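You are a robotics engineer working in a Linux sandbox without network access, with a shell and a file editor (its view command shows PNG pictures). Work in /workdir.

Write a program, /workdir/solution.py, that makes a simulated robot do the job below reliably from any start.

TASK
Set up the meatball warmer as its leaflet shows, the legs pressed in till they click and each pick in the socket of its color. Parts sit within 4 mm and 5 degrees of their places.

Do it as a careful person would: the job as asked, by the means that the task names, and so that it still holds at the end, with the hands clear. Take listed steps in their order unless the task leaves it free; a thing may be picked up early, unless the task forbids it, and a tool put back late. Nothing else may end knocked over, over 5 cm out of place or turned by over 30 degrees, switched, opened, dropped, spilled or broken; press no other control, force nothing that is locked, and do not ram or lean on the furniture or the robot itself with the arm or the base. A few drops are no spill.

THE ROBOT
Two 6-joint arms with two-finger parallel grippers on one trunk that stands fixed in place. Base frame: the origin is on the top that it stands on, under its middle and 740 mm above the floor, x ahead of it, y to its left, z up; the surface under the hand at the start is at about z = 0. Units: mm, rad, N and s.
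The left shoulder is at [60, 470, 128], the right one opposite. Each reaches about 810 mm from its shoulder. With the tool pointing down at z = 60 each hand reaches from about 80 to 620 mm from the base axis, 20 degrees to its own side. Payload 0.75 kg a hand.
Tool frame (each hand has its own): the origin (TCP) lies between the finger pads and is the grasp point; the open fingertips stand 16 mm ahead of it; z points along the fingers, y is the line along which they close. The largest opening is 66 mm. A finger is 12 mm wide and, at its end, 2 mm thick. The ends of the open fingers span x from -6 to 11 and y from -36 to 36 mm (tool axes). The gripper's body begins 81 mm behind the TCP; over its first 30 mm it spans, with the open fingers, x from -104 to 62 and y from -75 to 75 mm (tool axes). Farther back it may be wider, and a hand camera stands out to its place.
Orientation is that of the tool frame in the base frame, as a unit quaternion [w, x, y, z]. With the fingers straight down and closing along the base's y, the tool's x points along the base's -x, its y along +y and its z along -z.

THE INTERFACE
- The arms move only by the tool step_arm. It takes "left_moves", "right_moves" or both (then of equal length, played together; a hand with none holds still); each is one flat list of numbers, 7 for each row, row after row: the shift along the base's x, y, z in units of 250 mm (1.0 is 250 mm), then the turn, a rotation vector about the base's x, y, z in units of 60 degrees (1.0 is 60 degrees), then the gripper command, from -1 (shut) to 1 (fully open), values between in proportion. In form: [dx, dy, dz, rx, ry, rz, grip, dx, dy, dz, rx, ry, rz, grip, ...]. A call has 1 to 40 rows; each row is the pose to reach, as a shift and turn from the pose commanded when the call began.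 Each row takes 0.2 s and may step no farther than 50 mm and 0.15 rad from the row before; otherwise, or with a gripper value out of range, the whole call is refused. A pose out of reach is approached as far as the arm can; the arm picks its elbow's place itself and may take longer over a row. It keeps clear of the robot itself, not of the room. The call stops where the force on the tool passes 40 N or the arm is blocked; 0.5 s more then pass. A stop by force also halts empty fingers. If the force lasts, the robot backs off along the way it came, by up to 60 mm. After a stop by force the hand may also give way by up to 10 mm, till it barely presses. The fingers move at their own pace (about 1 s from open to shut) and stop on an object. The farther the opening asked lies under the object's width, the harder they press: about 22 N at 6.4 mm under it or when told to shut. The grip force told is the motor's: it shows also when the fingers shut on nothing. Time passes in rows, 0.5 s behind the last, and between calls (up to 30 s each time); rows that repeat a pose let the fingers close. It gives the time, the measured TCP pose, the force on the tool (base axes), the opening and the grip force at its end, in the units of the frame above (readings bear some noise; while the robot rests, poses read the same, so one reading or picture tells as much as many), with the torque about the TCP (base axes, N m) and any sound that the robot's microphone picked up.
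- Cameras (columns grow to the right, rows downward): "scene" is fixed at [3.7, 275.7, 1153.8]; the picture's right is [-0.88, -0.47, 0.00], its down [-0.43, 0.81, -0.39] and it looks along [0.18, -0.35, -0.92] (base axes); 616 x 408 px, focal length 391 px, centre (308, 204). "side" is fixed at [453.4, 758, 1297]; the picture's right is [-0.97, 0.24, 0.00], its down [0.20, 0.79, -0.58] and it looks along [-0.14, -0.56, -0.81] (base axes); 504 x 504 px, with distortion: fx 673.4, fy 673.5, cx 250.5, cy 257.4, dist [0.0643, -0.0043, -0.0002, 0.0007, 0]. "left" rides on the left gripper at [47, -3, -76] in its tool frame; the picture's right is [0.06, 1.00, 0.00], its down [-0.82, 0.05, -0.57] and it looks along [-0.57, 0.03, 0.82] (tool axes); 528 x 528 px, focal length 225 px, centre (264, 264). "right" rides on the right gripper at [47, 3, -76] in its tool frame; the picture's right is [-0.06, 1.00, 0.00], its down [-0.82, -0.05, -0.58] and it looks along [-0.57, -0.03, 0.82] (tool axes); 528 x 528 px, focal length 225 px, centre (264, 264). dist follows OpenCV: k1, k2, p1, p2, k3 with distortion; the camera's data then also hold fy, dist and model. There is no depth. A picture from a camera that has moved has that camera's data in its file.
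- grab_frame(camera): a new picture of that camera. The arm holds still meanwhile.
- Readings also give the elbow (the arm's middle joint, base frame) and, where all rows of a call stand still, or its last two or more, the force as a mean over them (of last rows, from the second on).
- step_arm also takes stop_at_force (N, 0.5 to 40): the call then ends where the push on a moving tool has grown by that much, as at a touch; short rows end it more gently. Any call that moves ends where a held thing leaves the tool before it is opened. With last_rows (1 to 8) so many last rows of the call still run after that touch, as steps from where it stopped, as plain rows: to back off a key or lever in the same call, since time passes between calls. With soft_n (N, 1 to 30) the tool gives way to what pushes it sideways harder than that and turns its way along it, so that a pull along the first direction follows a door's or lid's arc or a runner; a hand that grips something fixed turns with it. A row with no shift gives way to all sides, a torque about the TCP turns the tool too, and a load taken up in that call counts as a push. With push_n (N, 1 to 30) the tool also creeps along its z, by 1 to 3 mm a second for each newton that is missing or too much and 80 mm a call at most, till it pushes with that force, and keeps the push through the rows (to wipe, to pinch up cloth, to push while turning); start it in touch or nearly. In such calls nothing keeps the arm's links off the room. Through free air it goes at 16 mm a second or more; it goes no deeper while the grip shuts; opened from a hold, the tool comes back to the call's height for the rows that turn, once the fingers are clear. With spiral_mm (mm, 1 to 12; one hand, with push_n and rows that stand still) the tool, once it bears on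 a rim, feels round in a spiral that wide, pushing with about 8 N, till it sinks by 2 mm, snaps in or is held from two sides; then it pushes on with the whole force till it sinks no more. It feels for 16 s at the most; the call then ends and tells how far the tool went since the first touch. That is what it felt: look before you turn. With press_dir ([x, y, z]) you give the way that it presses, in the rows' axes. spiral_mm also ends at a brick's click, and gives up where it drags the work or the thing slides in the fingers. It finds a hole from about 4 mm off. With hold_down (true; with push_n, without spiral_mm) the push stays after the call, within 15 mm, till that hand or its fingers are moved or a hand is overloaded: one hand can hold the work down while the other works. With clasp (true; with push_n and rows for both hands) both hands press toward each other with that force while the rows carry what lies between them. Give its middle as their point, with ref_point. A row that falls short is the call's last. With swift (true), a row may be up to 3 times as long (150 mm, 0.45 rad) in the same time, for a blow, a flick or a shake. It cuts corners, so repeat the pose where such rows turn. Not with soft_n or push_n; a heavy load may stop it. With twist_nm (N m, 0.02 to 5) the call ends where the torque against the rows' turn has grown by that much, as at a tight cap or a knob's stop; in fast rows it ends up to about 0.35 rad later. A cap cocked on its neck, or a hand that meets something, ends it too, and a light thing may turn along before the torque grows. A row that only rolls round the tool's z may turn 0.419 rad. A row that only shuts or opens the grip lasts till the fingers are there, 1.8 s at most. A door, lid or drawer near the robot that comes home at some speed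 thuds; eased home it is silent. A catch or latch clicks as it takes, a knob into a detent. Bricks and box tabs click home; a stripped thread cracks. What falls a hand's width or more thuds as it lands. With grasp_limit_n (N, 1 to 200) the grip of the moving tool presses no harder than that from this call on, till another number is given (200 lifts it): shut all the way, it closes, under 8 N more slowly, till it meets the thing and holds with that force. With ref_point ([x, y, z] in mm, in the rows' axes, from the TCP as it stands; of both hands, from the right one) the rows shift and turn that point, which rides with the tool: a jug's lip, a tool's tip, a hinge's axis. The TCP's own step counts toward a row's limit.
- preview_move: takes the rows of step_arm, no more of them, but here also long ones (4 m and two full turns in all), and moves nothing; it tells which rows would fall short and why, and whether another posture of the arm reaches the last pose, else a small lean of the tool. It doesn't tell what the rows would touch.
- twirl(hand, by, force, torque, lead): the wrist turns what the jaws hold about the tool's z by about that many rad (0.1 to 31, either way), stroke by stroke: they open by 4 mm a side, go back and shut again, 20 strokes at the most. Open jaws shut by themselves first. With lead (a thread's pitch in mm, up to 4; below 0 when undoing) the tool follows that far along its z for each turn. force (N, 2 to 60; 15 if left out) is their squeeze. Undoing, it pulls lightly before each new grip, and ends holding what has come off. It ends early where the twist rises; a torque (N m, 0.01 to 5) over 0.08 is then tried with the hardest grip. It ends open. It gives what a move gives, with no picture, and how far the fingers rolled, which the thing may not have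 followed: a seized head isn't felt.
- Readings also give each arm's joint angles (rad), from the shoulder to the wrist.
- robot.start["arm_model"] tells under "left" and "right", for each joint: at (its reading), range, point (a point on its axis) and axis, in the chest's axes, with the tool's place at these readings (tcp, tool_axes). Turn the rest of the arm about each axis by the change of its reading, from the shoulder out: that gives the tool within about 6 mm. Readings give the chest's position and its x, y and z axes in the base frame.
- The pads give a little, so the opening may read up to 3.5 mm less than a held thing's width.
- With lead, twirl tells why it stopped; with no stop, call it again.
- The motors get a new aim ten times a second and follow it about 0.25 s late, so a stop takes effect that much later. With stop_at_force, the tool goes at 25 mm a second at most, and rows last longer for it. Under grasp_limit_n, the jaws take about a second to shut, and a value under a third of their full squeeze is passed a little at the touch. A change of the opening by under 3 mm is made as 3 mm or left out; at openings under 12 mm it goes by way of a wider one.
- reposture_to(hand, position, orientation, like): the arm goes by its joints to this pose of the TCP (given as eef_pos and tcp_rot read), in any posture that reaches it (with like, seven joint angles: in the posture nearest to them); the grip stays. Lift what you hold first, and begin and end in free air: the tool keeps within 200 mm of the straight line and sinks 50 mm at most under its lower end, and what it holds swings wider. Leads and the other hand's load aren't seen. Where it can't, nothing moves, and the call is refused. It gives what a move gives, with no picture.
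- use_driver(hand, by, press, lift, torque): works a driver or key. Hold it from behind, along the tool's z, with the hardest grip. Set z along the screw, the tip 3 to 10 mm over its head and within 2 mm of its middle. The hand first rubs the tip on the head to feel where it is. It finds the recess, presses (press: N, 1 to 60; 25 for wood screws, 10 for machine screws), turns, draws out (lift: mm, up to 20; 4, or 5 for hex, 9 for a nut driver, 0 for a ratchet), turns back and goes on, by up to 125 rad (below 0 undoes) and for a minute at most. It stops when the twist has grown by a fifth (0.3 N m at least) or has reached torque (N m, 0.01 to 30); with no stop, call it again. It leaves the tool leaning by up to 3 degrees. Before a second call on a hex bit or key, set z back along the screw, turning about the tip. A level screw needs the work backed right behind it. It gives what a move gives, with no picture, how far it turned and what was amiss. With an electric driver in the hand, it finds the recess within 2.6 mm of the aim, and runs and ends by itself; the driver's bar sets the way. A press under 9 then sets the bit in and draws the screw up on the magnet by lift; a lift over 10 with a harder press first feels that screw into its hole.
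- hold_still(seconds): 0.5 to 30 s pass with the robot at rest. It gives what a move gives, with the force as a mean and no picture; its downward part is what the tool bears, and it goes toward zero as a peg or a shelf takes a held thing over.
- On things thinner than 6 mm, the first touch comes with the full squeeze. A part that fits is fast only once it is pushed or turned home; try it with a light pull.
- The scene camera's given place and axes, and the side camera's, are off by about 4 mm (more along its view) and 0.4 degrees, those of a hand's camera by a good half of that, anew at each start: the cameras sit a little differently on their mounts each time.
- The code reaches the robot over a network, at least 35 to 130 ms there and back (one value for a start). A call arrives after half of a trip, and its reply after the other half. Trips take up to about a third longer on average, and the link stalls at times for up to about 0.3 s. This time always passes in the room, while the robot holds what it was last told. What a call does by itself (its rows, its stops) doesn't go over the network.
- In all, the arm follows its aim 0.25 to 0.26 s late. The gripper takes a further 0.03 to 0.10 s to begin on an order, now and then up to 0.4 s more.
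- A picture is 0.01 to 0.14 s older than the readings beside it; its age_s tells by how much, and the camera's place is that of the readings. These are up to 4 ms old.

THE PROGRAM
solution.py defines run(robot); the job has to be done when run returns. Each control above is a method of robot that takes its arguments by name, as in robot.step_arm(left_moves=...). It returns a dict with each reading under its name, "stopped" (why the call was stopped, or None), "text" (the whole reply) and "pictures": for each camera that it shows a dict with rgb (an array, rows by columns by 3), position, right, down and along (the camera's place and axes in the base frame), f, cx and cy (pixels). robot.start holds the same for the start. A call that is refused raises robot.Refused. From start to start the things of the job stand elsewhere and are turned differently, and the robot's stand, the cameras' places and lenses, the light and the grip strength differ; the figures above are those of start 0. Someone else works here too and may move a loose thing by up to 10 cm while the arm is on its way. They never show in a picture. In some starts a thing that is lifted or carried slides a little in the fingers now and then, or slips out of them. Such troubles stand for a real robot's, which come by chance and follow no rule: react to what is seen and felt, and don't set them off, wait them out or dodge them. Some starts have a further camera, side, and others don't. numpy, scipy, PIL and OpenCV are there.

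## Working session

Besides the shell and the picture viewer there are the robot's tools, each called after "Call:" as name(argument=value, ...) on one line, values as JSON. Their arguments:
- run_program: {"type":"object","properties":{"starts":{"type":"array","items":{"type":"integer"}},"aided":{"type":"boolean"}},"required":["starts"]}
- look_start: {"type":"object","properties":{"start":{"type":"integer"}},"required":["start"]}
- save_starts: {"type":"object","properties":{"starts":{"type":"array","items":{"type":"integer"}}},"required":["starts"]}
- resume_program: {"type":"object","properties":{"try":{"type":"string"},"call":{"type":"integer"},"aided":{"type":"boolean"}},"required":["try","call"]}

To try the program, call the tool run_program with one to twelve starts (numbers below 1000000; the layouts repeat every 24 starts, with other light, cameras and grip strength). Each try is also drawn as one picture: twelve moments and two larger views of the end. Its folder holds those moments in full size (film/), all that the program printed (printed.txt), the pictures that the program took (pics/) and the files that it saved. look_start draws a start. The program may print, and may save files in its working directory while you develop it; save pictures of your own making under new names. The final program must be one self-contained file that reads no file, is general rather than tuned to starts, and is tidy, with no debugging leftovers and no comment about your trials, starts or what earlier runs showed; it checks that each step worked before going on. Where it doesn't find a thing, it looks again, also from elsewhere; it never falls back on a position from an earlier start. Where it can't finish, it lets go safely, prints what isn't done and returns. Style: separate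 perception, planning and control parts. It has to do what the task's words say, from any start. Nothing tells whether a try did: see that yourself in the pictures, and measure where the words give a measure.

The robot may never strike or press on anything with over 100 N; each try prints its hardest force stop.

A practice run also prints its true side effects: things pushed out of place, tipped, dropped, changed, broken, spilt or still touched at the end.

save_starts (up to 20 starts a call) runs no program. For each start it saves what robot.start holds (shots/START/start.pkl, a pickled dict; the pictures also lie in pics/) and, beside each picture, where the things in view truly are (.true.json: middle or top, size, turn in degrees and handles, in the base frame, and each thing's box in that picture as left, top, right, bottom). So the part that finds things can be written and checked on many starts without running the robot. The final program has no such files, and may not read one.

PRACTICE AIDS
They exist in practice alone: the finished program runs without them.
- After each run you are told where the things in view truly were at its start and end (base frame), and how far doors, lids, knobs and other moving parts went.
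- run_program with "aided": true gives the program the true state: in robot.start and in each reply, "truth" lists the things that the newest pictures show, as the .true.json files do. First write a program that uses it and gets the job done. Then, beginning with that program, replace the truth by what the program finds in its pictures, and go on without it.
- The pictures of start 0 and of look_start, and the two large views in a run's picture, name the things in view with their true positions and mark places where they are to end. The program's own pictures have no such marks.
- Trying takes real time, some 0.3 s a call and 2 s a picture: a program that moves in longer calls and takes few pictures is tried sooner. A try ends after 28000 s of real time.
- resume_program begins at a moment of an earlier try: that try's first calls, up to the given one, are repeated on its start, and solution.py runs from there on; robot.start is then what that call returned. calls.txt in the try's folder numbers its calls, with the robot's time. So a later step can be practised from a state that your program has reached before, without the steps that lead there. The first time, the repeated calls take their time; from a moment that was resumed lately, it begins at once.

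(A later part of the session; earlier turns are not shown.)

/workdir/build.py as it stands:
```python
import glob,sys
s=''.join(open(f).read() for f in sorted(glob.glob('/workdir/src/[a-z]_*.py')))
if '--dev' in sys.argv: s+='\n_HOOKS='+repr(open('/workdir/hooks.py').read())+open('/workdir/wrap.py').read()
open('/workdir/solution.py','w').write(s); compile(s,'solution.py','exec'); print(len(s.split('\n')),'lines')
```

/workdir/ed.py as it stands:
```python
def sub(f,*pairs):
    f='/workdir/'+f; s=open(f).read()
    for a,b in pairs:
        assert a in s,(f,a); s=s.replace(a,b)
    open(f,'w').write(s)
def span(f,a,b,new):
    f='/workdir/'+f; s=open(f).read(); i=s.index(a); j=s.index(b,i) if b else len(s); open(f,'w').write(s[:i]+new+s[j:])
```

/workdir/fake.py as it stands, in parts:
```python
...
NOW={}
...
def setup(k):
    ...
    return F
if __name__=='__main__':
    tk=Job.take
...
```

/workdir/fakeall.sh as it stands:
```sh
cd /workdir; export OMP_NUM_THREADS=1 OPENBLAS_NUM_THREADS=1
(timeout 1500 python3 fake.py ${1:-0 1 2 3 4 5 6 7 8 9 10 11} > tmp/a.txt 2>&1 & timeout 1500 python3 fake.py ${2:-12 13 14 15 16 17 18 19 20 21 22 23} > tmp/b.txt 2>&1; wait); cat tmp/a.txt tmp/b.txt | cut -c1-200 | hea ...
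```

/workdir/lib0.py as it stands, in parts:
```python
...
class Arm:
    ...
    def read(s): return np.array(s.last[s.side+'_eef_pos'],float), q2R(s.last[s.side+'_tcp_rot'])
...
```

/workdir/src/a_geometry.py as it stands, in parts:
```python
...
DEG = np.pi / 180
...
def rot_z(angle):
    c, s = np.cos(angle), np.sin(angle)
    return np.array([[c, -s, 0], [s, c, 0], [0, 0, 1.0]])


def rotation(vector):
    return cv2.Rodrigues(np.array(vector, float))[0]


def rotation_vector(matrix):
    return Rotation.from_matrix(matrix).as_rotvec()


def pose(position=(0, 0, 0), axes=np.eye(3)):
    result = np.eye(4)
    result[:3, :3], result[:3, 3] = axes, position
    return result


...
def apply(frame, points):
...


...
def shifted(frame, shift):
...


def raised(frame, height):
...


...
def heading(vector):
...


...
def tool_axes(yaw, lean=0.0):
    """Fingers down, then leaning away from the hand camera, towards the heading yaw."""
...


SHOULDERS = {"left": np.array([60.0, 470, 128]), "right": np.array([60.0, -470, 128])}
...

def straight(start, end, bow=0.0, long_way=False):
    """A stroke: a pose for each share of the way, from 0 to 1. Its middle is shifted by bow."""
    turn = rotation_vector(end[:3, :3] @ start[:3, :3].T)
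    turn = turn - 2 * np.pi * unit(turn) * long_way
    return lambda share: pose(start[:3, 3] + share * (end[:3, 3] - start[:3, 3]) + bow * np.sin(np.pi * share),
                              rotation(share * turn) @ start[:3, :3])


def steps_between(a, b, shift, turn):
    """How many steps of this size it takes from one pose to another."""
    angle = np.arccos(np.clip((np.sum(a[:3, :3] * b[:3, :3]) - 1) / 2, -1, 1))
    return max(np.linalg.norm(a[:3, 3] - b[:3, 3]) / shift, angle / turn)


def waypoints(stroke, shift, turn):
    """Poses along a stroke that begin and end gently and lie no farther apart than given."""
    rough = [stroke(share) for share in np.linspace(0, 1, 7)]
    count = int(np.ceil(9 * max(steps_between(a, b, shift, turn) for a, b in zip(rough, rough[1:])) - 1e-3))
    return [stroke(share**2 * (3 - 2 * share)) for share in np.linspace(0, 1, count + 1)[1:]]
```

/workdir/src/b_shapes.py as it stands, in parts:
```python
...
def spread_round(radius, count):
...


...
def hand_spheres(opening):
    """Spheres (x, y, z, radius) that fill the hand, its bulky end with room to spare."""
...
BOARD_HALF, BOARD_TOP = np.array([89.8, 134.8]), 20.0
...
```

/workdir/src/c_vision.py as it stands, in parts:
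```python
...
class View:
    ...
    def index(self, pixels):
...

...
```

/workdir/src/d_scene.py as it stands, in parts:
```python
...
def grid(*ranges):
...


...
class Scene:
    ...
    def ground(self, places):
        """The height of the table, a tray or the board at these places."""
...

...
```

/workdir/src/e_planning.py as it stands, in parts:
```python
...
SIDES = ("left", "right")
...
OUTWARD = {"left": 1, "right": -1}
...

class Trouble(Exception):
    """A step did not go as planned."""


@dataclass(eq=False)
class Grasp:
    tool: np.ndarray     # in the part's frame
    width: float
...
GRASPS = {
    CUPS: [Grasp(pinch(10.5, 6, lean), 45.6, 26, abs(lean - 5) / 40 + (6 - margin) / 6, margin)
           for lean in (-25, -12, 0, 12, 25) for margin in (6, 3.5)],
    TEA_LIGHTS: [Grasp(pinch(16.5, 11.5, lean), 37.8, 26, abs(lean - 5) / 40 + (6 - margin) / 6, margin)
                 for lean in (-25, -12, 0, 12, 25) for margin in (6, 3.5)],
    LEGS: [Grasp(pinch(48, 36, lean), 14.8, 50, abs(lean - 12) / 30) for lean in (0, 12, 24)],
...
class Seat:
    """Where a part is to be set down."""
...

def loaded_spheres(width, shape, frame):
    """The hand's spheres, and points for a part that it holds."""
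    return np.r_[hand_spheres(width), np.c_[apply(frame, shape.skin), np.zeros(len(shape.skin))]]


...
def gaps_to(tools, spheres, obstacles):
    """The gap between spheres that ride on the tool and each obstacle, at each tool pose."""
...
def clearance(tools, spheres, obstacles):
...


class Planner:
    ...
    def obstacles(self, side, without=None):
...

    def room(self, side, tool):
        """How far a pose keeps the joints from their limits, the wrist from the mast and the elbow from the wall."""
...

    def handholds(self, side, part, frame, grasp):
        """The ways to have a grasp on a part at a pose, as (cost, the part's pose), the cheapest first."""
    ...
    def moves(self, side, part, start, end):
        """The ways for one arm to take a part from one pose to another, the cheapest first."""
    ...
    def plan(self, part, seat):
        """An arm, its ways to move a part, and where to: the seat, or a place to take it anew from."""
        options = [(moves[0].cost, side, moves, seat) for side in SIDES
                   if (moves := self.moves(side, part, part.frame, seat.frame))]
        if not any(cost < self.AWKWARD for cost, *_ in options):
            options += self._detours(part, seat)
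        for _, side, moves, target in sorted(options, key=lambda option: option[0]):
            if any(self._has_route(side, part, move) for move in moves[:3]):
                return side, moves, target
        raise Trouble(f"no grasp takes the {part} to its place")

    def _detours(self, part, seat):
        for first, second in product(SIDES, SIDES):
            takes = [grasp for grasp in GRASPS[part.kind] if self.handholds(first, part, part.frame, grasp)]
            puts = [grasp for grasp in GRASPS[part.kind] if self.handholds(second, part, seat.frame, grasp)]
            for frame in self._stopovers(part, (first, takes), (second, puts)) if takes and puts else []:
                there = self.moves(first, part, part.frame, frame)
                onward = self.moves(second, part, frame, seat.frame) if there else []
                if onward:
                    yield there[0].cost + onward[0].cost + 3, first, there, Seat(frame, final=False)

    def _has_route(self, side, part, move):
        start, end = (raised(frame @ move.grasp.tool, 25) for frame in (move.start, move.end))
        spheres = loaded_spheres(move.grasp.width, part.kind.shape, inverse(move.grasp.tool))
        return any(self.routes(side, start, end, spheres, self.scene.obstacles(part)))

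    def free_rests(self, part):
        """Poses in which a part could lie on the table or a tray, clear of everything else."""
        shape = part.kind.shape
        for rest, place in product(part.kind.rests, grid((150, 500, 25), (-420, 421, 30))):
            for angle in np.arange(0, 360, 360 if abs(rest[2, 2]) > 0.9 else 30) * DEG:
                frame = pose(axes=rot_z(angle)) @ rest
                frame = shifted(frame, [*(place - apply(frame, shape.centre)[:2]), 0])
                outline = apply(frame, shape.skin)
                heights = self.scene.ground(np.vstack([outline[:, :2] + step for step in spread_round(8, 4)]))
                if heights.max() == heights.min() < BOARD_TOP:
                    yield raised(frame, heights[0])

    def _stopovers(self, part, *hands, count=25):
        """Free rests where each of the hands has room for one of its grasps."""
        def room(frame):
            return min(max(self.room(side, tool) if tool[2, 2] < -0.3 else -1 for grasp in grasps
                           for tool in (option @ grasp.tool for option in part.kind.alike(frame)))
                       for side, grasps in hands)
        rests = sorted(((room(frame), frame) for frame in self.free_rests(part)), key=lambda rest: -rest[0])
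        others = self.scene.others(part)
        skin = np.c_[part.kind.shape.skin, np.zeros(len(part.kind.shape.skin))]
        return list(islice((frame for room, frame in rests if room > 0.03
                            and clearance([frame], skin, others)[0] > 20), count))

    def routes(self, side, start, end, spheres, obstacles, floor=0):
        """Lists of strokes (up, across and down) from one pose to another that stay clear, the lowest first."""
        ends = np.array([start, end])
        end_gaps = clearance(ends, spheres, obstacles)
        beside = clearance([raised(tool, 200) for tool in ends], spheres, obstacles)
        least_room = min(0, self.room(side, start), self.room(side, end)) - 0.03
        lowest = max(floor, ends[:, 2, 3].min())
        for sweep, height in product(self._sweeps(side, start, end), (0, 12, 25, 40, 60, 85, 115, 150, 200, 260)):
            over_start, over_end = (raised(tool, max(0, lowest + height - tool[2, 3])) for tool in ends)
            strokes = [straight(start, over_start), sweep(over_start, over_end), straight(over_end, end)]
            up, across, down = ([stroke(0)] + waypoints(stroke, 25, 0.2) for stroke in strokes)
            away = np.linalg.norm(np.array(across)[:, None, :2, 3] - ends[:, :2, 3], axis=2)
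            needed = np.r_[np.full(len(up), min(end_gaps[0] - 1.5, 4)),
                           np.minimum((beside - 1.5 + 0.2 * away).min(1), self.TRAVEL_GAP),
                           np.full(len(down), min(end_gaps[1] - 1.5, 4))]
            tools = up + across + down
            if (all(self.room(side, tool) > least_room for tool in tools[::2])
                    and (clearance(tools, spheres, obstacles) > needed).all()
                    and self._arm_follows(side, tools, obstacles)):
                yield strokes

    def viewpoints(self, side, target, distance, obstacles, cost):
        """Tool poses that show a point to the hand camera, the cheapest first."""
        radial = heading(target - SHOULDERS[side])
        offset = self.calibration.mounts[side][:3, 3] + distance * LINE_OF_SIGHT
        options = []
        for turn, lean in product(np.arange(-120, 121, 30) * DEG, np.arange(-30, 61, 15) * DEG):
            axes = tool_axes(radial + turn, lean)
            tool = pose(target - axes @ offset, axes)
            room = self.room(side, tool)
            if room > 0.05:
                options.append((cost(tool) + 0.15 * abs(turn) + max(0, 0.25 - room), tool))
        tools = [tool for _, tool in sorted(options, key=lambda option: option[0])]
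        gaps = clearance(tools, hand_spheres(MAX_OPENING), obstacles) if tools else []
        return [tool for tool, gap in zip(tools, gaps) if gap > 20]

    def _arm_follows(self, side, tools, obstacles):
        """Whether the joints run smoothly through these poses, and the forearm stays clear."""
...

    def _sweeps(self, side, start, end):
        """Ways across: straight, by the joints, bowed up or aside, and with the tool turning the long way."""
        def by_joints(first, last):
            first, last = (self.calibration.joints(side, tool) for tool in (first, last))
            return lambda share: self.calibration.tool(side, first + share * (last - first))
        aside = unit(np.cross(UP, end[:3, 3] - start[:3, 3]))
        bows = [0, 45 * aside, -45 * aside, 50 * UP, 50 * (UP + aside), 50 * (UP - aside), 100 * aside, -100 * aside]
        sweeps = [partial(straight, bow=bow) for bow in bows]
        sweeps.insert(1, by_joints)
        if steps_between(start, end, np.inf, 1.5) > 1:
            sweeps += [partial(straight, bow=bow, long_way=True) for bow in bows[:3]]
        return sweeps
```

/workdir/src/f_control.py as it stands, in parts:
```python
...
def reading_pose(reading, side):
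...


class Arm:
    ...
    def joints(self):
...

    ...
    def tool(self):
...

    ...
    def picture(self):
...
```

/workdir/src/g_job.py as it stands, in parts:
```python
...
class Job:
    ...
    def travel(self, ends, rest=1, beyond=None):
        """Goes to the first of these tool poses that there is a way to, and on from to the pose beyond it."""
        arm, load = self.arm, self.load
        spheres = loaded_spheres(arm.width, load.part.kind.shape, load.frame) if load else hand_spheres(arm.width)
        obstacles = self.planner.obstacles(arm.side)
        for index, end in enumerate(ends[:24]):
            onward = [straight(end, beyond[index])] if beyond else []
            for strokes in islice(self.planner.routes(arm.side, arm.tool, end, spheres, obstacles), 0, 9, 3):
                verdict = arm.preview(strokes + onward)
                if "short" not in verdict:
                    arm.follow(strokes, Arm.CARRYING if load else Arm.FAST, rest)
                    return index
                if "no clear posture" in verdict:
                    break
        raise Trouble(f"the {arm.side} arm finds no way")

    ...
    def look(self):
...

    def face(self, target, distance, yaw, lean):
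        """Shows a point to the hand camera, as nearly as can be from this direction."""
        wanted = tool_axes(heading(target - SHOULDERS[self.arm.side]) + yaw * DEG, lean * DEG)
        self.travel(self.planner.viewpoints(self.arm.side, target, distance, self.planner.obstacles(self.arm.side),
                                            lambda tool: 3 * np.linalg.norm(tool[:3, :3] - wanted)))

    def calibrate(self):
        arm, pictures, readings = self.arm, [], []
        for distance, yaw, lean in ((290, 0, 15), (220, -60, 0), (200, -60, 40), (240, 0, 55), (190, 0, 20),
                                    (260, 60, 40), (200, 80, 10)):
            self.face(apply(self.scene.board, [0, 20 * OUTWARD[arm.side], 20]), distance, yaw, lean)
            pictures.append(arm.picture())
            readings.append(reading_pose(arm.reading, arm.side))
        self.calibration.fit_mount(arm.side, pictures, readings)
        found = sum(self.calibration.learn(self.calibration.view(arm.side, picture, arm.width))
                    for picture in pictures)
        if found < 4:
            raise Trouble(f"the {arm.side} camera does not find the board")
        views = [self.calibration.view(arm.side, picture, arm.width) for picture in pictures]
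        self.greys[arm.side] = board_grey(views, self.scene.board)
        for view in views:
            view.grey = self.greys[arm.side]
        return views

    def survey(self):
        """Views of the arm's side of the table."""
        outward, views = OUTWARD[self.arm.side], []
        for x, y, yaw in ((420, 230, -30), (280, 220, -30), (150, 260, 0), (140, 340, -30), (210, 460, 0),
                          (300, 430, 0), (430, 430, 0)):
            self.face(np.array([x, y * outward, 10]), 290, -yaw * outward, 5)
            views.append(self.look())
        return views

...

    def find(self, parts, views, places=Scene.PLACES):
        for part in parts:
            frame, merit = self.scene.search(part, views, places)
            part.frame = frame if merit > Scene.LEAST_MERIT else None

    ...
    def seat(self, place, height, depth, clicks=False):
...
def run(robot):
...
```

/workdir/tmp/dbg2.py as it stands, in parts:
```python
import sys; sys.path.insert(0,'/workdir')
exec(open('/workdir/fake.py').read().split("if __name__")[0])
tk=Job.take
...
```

View /workdir/start0/pics/000_scene.png

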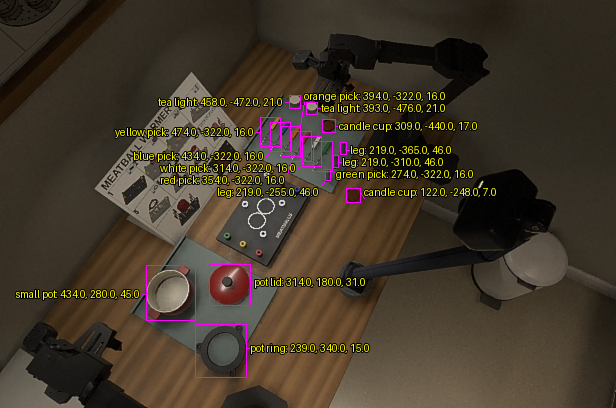

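```bash
cd /workdir && export OMP_NUM_THREADS=1 && python3 build.py --dev && (timeout 500 python3 tmp/dbg2.py 0 2>&1 | tail -32 | cut -c1-170) 
```

```text
1681 lines
3.85 [148.8  60. ] -180 2 2 [-1.1  0.5  1.6 -0.3  1.2 -1. ] [1.2 0.9 0.9 0.3 1.5 1.2]
3.86 [149.   29.4] -150 1 2 [-1.1  0.5  1.8 -0.6  1.  -1.2] [1.3 1.  0.7 0.2 1.7 0.7]
4.01 [250.  211.1] 90 1 1 [-1.1  0.5  1.7  0.2  1.5  0.4] [1.2 1.  0.8 0.2 0.9 2.7]
4.02 [174.4  -1. ] -120 1 2 [-1.1  0.4  1.9 -0.7  0.7 -1.6] [1.3 1.  0.7 0.1 1.8 0.2]
4.05 [173.8  60. ] -180 2 2 [-1.1  0.5  1.6 -0.3  1.2 -0.9] [1.2 0.9 0.8 0.3 1.5 1.1]
4.07 [225.  211.1] 90 2 1 [-1.1  0.3  1.9  0.1  1.3  0.4] [1.3 0.9 0.9 0.2 0.9 2.8]
4.10 [149.4  -1. ] -120 1 2 [-1.2  0.4  1.9 -0.7  0.7 -1.7] [1.3 1.  0.8 0.1 1.7 0.3]
4.11 [225.  241.1] 90 2 0 [-1.1  0.3  2.   0.2  1.2  0.4] [1.3 0.9 0.9 0.3 0.7 2.7]
4.13 [149.4 -31. ] -120 0 1 [-1.1  0.4  1.9 -1.1  0.7 -1.3] [1.3 1.  0.8 0.1 1.9 0.3]
4.20 [275.6 211. ] 60 2 1 [-1.1  0.3  1.9  0.3  1.1  0.8] [ 1.3  1.   0.7 -0.2  0.9 -2.8]
4.28 [300.6 211. ] 60 2 0 [-1.1  0.3  1.9  0.3  1.1  0.9] [ 1.3  0.9  1.  -0.3  0.6 -2.7]
4.28 [300.6 241. ] 60 1 0 [-1.1  0.3  1.9  0.5  1.2  0.8] [ 1.3  1.1  0.7 -0.2  0.8 -2.8]
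4.29 [351.  180.6] 30 1 0 [-1.1  0.4  1.9  0.6  1.   1.1] [ 1.3  1.   0.7 -0.6  1.  -2.1]
4.40 [275.6 241. ] 60 2 0 [-1.1  0.2  2.   0.3  1.1  0.8] [ 1.3  1.   0.7 -0.3  0.7 -2.7]
4.46 [376.  180.6] 30 1 0 [-1.1  0.4  1.8  0.6  1.   1.2] [ 1.3  1.1  0.6 -0.6  1.  -2.2]
4.49 [200.  211.1] 90 3 1 [-1.1  0.1  2.2 -0.   0.9  0.5] [1.3 0.9 0.9 0.2 0.8 2.8]
4.50 [325.6 211. ] 60 1 0 [-1.1  0.4  1.8  0.5  1.3  0.8] [ 1.2  0.9  0.9 -0.2  0.6 -2.8]
4.56 [173.8  90. ] -180 2 3 [-1.1  0.5  1.7 -0.3  1.2 -0.9] [1.3 1.  0.7 0.  1.5 1.3]
4.56 [174.   59.4] -150 2 3 [-1.1  0.4  1.8 -0.4  1.  -1.3] [1.3 0.9 0.9 0.  1.4 0.8]
4.58 [149.   -0.6] -150 2 2 [-1.2  0.5  1.6 -0.4  1.  -1.5] [1.2 0.8 1.  0.2 1.6 0.7]
4.61 [200.  241.1] 90 2 0 [-1.2  0.2  2.   0.1  1.2  0.3] [1.3 0.9 0.9 0.3 0.6 2.7]
4.70 [200.   -1.1] -90 1 2 [-1.2  0.3  2.  -0.6  0.4 -2.3] [ 1.3  1.   0.6 -0.1  1.8 -0.2]
4.85 [200.  -31.2] -90 1 2 [-1.2  0.4  1.9 -0.5  0.4 -2.4] [ 1.3  0.9  0.9 -0.1  1.7 -0.2]
4.88 [200.   28.9] -90 2 3 [-1.2  0.3  2.  -0.3  0.6 -2.6] [ 1.3  0.8  1.   0.   1.3 -0.3]
5.01 [176.2  60. ] 0 5 5 [-1.1  0.5  1.6 -0.5  1.3  2.2] [ 1.2  0.9  0.9  0.5  1.5 -2. ]
5.03 [199.4  29. ] -120 2 3 [-1.1  0.4  1.9 -0.4  0.8 -1.8] [1.3 0.8 1.  0.  1.3 0.2]
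5.04 [ 149.4 -151. ] -120 1 1 [-1.3  0.8  1.2 -0.5  0.9 -2. ] [1.2 0.6 1.6 0.1 1.5 0.2]
5.06 [176.2  30. ] 0 5 5 [-1.2  0.6  1.5 -0.5  1.3  2.2] [ 1.2  0.8  1.1  0.5  1.4 -2.1]
5.07 [ 175.6 -119. ] 60 4 2 [-1.3  1.   0.7 -0.2  1.3  0.8] [ 1.3  0.   2.4 -0.2  0.4 -2.7]
5.11 [275.  211.1] 90 2 1 [-1.   0.4  1.8  0.2  1.3  0.5] [1.2 1.  0.7 0.2 1.  2.7]
96
```

```bash
cd /workdir && cat > tmp/e1.py <<'EOF'
import sys; sys.path.insert(0,'/workdir')
from ed import *
span('src/e_planning.py','    def _detours(self, part, seat):','    def _has_route','''    def _detours(self, part, seat):
        """Options that lay the part down somewhere, for the same or the other arm to take it anew."""
        rests = list(self.free_rests(part))
        for first, second in product(SIDES, SIDES):
            takes = [grasp for grasp in GRASPS[part.kind] if self.handholds(first, part, part.frame, grasp)]
            puts = [grasp for grasp in GRASPS[part.kind] if self.handholds(second, part, seat.frame, grasp)]
            for frame in self._handiest(part, rests, (first, takes), (second, puts)) if takes and puts else []:
                there, onward = self.moves(first, part, part.frame, frame), self.moves(second, part, frame, seat.frame)
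                if any(self._has_route(second, part, move) for move in onward[:2]):
                    yield there[0].cost + onward[0].cost + 3, first, there, Seat(frame, final=False)

''')
span('src/e_planning.py','    def free_rests(self, part):','    def routes(self','''    def free_rests(self, part):
        """Poses in which a part could lie on the table or a tray, clear of everything else."""
        shape, others = part.kind.shape, self.scene.others(part)
        for rest, place in product(part.kind.rests[:1], grid((150, 500, 25), (-420, 421, 30))):
            for angle in np.arange(0, 360, 360 if abs(rest[2, 2]) > 0.9 else 30) * DEG:
                frame = pose(axes=rot_z(angle)) @ rest
                frame = shifted(frame, [*(place - apply(frame, shape.centre)[:2]), 0])
                outline = apply(frame, shape.skin)
                heights = self.scene.ground(np.vstack([outline[:, :2] + step for step in spread_round(10, 4)]))
                frame = raised(frame, heights[0])
                if heights.max() == heights.min() < BOARD_TOP and clearance([frame], dots(shape.skin), others) > 20:
                    yield frame

    def _handiest(self, part, rests, *hands, count=8):
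        """The rests at which each of the hands has one of its grasps at the least cost."""
        def cost(frame):
            total = 0
            for side, grasps in hands:
                total += min((grasp.cost + cost for grasp in grasps if total < np.inf
                              for cost, _ in self.handholds(side, part, frame, grasp)), default=np.inf)
            return total

        def in_reach(frame):
            return all(np.linalg.norm(apply(frame, part.kind.shape.centre) - SHOULDERS[side]) < 640
                       for side, _ in hands)
        options = sorted(((cost(frame), frame) for frame in rests if in_reach(frame)), key=lambda option: option[0])
        return [frame for cost, frame in options[:count] if cost < np.inf]

''')
sub('src/e_planning.py',('''def loaded_spheres(width, shape, frame):
    """The hand's spheres, and points for a part that it holds."""
    return np.r_[hand_spheres(width), np.c_[apply(frame, shape.skin), np.zeros(len(shape.skin))]]
''','''def dots(points):
    """Spheres of no size."""
    return np.c_[points, np.zeros(len(points))]


def loaded_spheres(width, shape, frame):
    """The hand's spheres, and points for a part that it holds."""
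    return np.r_[hand_spheres(width), dots(apply(frame, shape.skin))]
'''),('''class Trouble(Exception):
    """A step did not go as planned."""
''','''class Trouble(Exception):
    """A step did not go as planned."""


class NoWay(Trouble):
    """An arm can't get to where it is wanted."""
'''))
sub('src/g_job.py',('''raise Trouble(f"the {arm.side} arm finds no way")''','''raise NoWay(f"the {arm.side} arm finds no way")'''))
span('src/g_job.py','    def face(self','        self.calibration.fit_mount','''    def tour(self, stops):
        """Shows points to the hand camera and pauses at each; stops are (point, distance, yaw, lean)."""
        side = self.arm.side
        for target, distance, yaw, lean in stops:
            wanted = tool_axes(heading(target - SHOULDERS[side]) + yaw * DEG, lean * DEG)
            try:
                self.travel(self.planner.viewpoints(side, target, distance, self.planner.obstacles(side),
                                                    lambda tool: 3 * np.linalg.norm(tool[:3, :3] - wanted)))
            except NoWay:
                continue
            yield

    def calibrate(self):
        arm, pictures, readings = self.arm, [], []
        target = apply(self.scene.board, [0, 20 * OUTWARD[arm.side], 20])
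        for _ in self.tour((target, *stop) for stop in ((290, 0, 15), (220, -60, 0), (200, -60, 40), (240, 0, 55),
                                                        (190, 0, 20), (260, 60, 40), (200, 80, 10))):
            pictures.append(arm.picture())
            readings.append(reading_pose(arm.reading, arm.side))
''')
span('src/g_job.py','        outward, views = OUTWARD','    def find(self','''        outward = OUTWARD[self.arm.side]
        stops = [(np.array([x, y * outward, 10]), 290, yaw * outward, 5) for x, y, yaw in
                 ((420, 230, 30), (280, 220, 30), (150, 260, 0), (140, 340, 30), (210, 460, 0), (300, 430, 0),
                  (430, 430, 0))]
        return [self.look() for _ in self.tour(stops)]

    def inspect(self, target, distance):
        """Two views of a point from different sides."""
        views = [self.look() for _ in self.tour((target, distance, yaw, 25) for yaw in (-40, 40))]
        if not views:
            raise NoWay(f"the {self.arm.side} arm finds no viewpoint")
        return views

''')
EOF
python3 tmp/e1.py && python3 build.py --dev && time bash fakeall.sh "0 4" "14 17"
```

```text
1699 lines
0 sim 1036 cpu 56 cover 3 plans 21 max cost 3.74 options 0 ['3.67 grasp 2 to [86.8 60. 5.8]', '3.74 grasp 1 to [118.4 -84.7 5.8]']
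 668  827.2 TROUBLE in travel the right arm finds no way
 668  827.2 TROUBLE in put the right arm finds no way
4 sim 1079 cpu 65 cover 2 plans 24 max cost 5.42 options 0 ['4.42 grasp 2 to [118.4 -54.7 5.8]', '4.07 grasp 4 to [200. 26.9 5.8]']
 589  722.3 TROUBLE in travel the right arm finds no way
 589  722.3 TROUBLE in put the right arm finds no way
14 sim 1039 cpu 26 cover 2 plans 19 max cost 3.6 options 0 ['3.60 grasp 2 to [ 95.3 -31.6', '3.58 grasp 2 to [ 95.3 -31.6']
  14   14.3 TROUBLE in travel the left arm finds no way
17 sim 1005 cpu 31 cover 3 plans 20 max cost 4.5 options 0 ['4.03 grasp 1 to [ 118.4 -144.7', '4.50 grasp 3 to [143.4 5.3 5.8]']
 609  747.2 TROUBLE in travel the left arm finds no way
 609  747.2 TROUBLE in travel the left arm finds no way
real	2m1.011s
user	2m55.676s
sys	0m1.232s
```

```bash
cd /workdir && cat > tmp/dbg.py <<'EOF'
import sys; sys.path.insert(0,'/workdir')
exec(open('/workdir/fake.py').read().split("if __name__")[0])
tk=Job.take
def take(s,p,m,v): NOW['w']=m[0].grasp.width; NOW['m']=m; return tk(s,p,m,v)
Job.take=take
T=Job.travel
def travel(s,ends,*a,**k):
    try: return T(s,ends,*a,**k)
    except NoWay:
        arm,load=s.arm,s.load; P=s.planner
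        print('NOWAY',arm.side,load and load.part,len(ends),arm.tool[:3,3],arm.joints.round(2))
        if load: print([(round(m.cost,2),GRASPS[load.part.kind].index(m.grasp),P._has_route(arm.side,load.part,m)) for m in NOW['m'][:4]],GRASPS[load.part.kind].index(load.grasp))
        sph=loaded_spheres(arm.width,load.part.kind.shape,load.frame) if load else hand_spheres(arm.width); ob=P.obstacles(arm.side)
        for end in ends[:2]:
            print(' end',end[:3,3],end[:3,2],s.calibration.joints(arm.side,end).round(2),P.room(arm.side,end),clearance([arm.tool,end],sph,ob))
            for k,sw in enumerate(P._sweeps(arm.side,arm.tool,end)):
              for h in (40,115):
                a_,b_=(raised(t,max(0,min(arm.tool[2,3],end[2,3])+h-t[2,3])) for t in (arm.tool,end))
                W=waypoints(sw(a_,b_),25,.2); G=gaps_to(W,sph,ob); J=[s.calibration.joints(arm.side,t) for t in W]
                print('  ',k,h,'room %.2f'%min(P.room(arm.side,t) for t in W),'gap %.0f'%G.min(),G.min(1).argmin(),'dj %.2f'%np.abs(np.diff(J,axis=0)).max(),P._arm_follows(arm.side,W,ob))
        sys.exit()
Job.travel=travel
import os; os.chdir('/tmp'); run(setup(int(sys.argv[1])))
EOF
export OMP_NUM_THREADS=1; (python3 tmp/dbg.py 0 > tmp/a.txt 2>&1 & python3 tmp/dbg.py 4 > tmp/b.txt 2>&1; wait); head -30 tmp/a.txt; head -30 tmp/b.txt
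```

```text
NOWAY right yellow pick 1 [ 474.  -358.5   46.9] [0.  0.4 1.8 0.6 1.1 1.3]
[(np.float64(3.74), 1, False), (np.float64(4.08), 2, True)] 1
 end [167.8   0.8  32.6] [-0.3 -0.4 -0.9] [1.3 1.  0.7 0.1 1.9 0.3] 0.15851519324011853 [20.2 16. ]
   0 40 room 0.05 gap -34 9 dj 0.09 True
   0 115 room -0.29 gap -4 21 dj 0.25 True
   1 40 room 0.05 gap -30 2 dj 0.06 False
   1 115 room -0.29 gap -42 2 dj 0.07 False
   2 40 room 0.05 gap -37 22 dj 0.10 True
   2 115 room -0.29 gap -10 9 dj 0.20 True
   3 40 room 0.05 gap -34 9 dj 0.06 True
   3 115 room -0.29 gap -12 9 dj 0.14 True
   4 40 room 0.05 gap -30 9 dj 0.08 True
   4 115 room -0.30 gap 15 9 dj 0.19 True
   5 40 room 0.05 gap -33 9 dj 0.09 True
   5 115 room -0.30 gap 23 9 dj 0.26 True
   6 40 room 0.05 gap -26 9 dj 0.06 True
   6 115 room -0.30 gap -7 2 dj 0.12 True
   7 40 room 0.05 gap -33 8 dj 0.11 True
   7 115 room -0.29 gap -4 9 dj 0.20 True
   8 40 room 0.05 gap -42 2 dj 0.07 False
   8 115 room -0.29 gap -42 2 dj 0.09 False
   9 40 room -0.18 gap -26 9 dj 5.70 False
   9 115 room -0.30 gap -2 19 dj 5.85 False
   10 40 room -0.09 gap -20 8 dj 5.63 False
   10 115 room -0.30 gap -2 21 dj 5.82 False
   11 40 room -0.04 gap -26 9 dj 5.73 False
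   11 115 room -0.32 gap -11 9 dj 5.86 False
NOWAY right green pick 1 [ 271.  -305.3   47.8] [ 0.4 -0.2  2.5  0.5  0.8  1.7]
[(np.float64(4.42), 2, True)] 2
 end [166.7  29.   33.6] [-0.2 -0.3 -0.9] [1.3 0.9 0.8 0.1 1.8 0.3] 0.09683095596712675 [20.3  4.8]
   0 40 room 0.10 gap -37 9 dj 0.13 True
   0 115 room -0.25 gap 15 9 dj 0.24 True
   1 40 room 0.10 gap -19 9 dj 0.11 True
   1 115 room -0.25 gap 11 9 dj 0.11 True
   2 40 room 0.08 gap -30 9 dj 0.14 True
   2 115 room -0.25 gap 32 9 dj 0.23 True
   3 40 room 0.10 gap -37 9 dj 0.11 True
   3 115 room -0.25 gap -1 21 dj 0.28 True
   4 40 room 0.10 gap -15 9 dj 0.12 True
   4 115 room -0.25 gap 40 0 dj 0.30 True
   5 40 room 0.07 gap -0 9 dj 0.12 True
   5 115 room -0.25 gap 40 0 dj 0.28 True
   6 40 room 0.10 gap -28 9 dj 0.10 True
   6 115 room -0.25 gap 18 8 dj 0.17 True
   7 40 room -0.04 gap -12 8 dj 0.13 True
   7 115 room -0.25 gap 34 5 dj 0.25 True
   8 40 room 0.10 gap -32 9 dj 0.10 True
   8 115 room -0.25 gap -6 8 dj 0.20 True
   9 40 room -0.20 gap -5 8 dj 5.92 False
   9 115 room -0.25 gap 20 21 dj 5.98 False
   10 40 room -0.36 gap -11 5 dj 5.89 False
   10 115 room -0.36 gap -11 5 dj 5.95 False
   11 40 room -0.18 gap -15 9 dj 5.93 False
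   11 115 room -0.25 gap -5 21 dj 5.98 False
```

```bash
cd /workdir && cat > tmp/e1.py <<'EOF'
import sys; sys.path.insert(0,'/workdir')
from ed import *
span('src/e_planning.py','    def routes(self','    def viewpoints','''    def routes(self, side, start, end, spheres, obstacles, floor=0):
        """Lists of strokes (up, across and down) from one pose to another that stay clear, the plainest first."""
        ends = np.array([start, end])
        end_gaps = clearance(ends, spheres, obstacles)
        beside = clearance([raised(tool, 200) for tool in ends], spheres, obstacles)
        least_room = min(0, self.room(side, start), self.room(side, end)) - 0.03
        for heights, sweep in self._sweeps(side, max(floor, ends[:, 2, 3].min())):
            over_start, over_end = (raised(tool, max(0, height - tool[2, 3])) for tool, height in zip(ends, heights))
            if min(self.room(side, over_start), self.room(side, over_end)) < least_room:
                continue
            strokes = [straight(start, over_start), sweep(over_start, over_end), straight(over_end, end)]
            up, across, down = ([stroke(0)] + waypoints(stroke, 25, 0.2) for stroke in strokes)
            away = np.linalg.norm(np.array(across)[:, None, :2, 3] - ends[:, :2, 3], axis=2)
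            needed = np.r_[np.full(len(up), min(end_gaps[0] - 1.5, 4)),
                           np.minimum((beside - 1.5 + 0.2 * away).min(1), self.TRAVEL_GAP),
                           np.full(len(down), min(end_gaps[1] - 1.5, 4))]
            tools = up + across + down
            if (all(self.room(side, tool) > least_room for tool in across[::2])
                    and (clearance(tools, spheres, obstacles) > needed).all()
                    and self._arm_follows(side, tools, obstacles)):
                yield strokes

''')
span('src/e_planning.py','    def _sweeps(self',None,'''    def _sweeps(self, side, lowest):
        """Ways across with the heights of their ends: straight, by the joints, and then ever wider bows."""
        def by_joints(start, end, bow=0.0):
            first, last = (self.calibration.joints(side, tool) for tool in (start, end))
            return lambda share: self.calibration.tool(side, first + share * (last - first) + bow * np.sin(np.pi * share))
        for sweep, height in product((straight, by_joints), (0, 12, 25, 40, 60, 85, 115, 150, 200, 260)):
            yield [lowest + height] * 2, sweep
        random = np.random.default_rng(0)
        for width in np.linspace(0.3, 1, 150):
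            yield (lowest + 160 * width * random.random(2),
                   partial(by_joints, bow=width * random.normal([0, -0.15, 0, 0, 0, 0], [0.15, 0.2, 0.25, 0.2, 0.3, 0.2])))
''')
span('src/e_planning.py','        for _, side, moves, target in sorted(options','        raise Trouble(f"no grasp','''        for _, side, moves, target in sorted(options, key=lambda option: option[0]):
            moves = list(islice((move for move in moves[:12] if self._has_route(side, part, move)), 4))
            if moves:
                return side, moves, target
''')
span('src/a_geometry.py','def straight(','def steps_between','''def straight(start, end):
    """A stroke: a pose for each share of the way, from 0 to 1."""
    turn = rotation_vector(end[:3, :3] @ start[:3, :3].T)
    return lambda share: pose(start[:3, 3] + share * (end[:3, 3] - start[:3, 3]),
                              rotation(share * turn) @ start[:3, :3])


''')
sub('src/a_geometry.py',('np.linspace(0, 1, 7)]\n    count = int(np.ceil(9 *','np.linspace(0, 1, 7)]\n    count = int(np.ceil(9 *'))
EOF
python3 tmp/e1.py && python3 build.py --dev && time bash fakeall.sh "0 4 8" "14 17 22"
```

```text
1699 lines
0 sim 1046 cpu 42 cover 3 plans 19 max cost 3.75 options 0 ['3.67 grasp 2 to [86.8 60. 5.8]', '3.64 grasp 2 to [86.8 60. 5.8]']
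4 sim 1056 cpu 73 cover 2 plans 21 max cost 4.53 options 0 ['4.53 grasp 3 to [143.4 5.3 5.8]', '4.38 grasp 2 to [118.4 -54.7 5.8]']
 668  845.4 TROUBLE in travel the right arm finds no way
 668  845.4 TROUBLE in put the right arm finds no way
8 sim 961 cpu 114 cover 3 plans 17 max cost 4.74 options 0 ['4.74 grasp 3 to [143.4 5.3 5.8]', '4.72 grasp 3 to [143.4 5.3 5.8]']
 656  827.0 TROUBLE in plan no grasp takes the yellow pick to its place
 662  834.0 TROUBLE in plan no grasp takes the yellow pick to its place
14 sim 1046 cpu 27 cover 2 plans 19 max cost 3.6 options 0 ['3.60 grasp 2 to [ 95.3 -31.6', '3.58 grasp 2 to [ 95.3 -31.6']
  14   14.3 TROUBLE in travel the left arm finds no way
17 sim 1078 cpu 37 cover 3 plans 19 max cost 4.37 options 0 ['4.37 grasp 3 to [200. -3.1 5.8]', '4.34 grasp 3 to [200. -3.1 5.8]']
22 sim 1045 cpu 41 cover 2 plans 19 max cost 3.72 options 0 ['3.72 grasp 2 to [95.3 -1.6 5.8]', '3.69 grasp 2 to [95.3 -1.6 5.8]']
real	3m48.682s
user	5m30.646s
sys	0m1.898s
```

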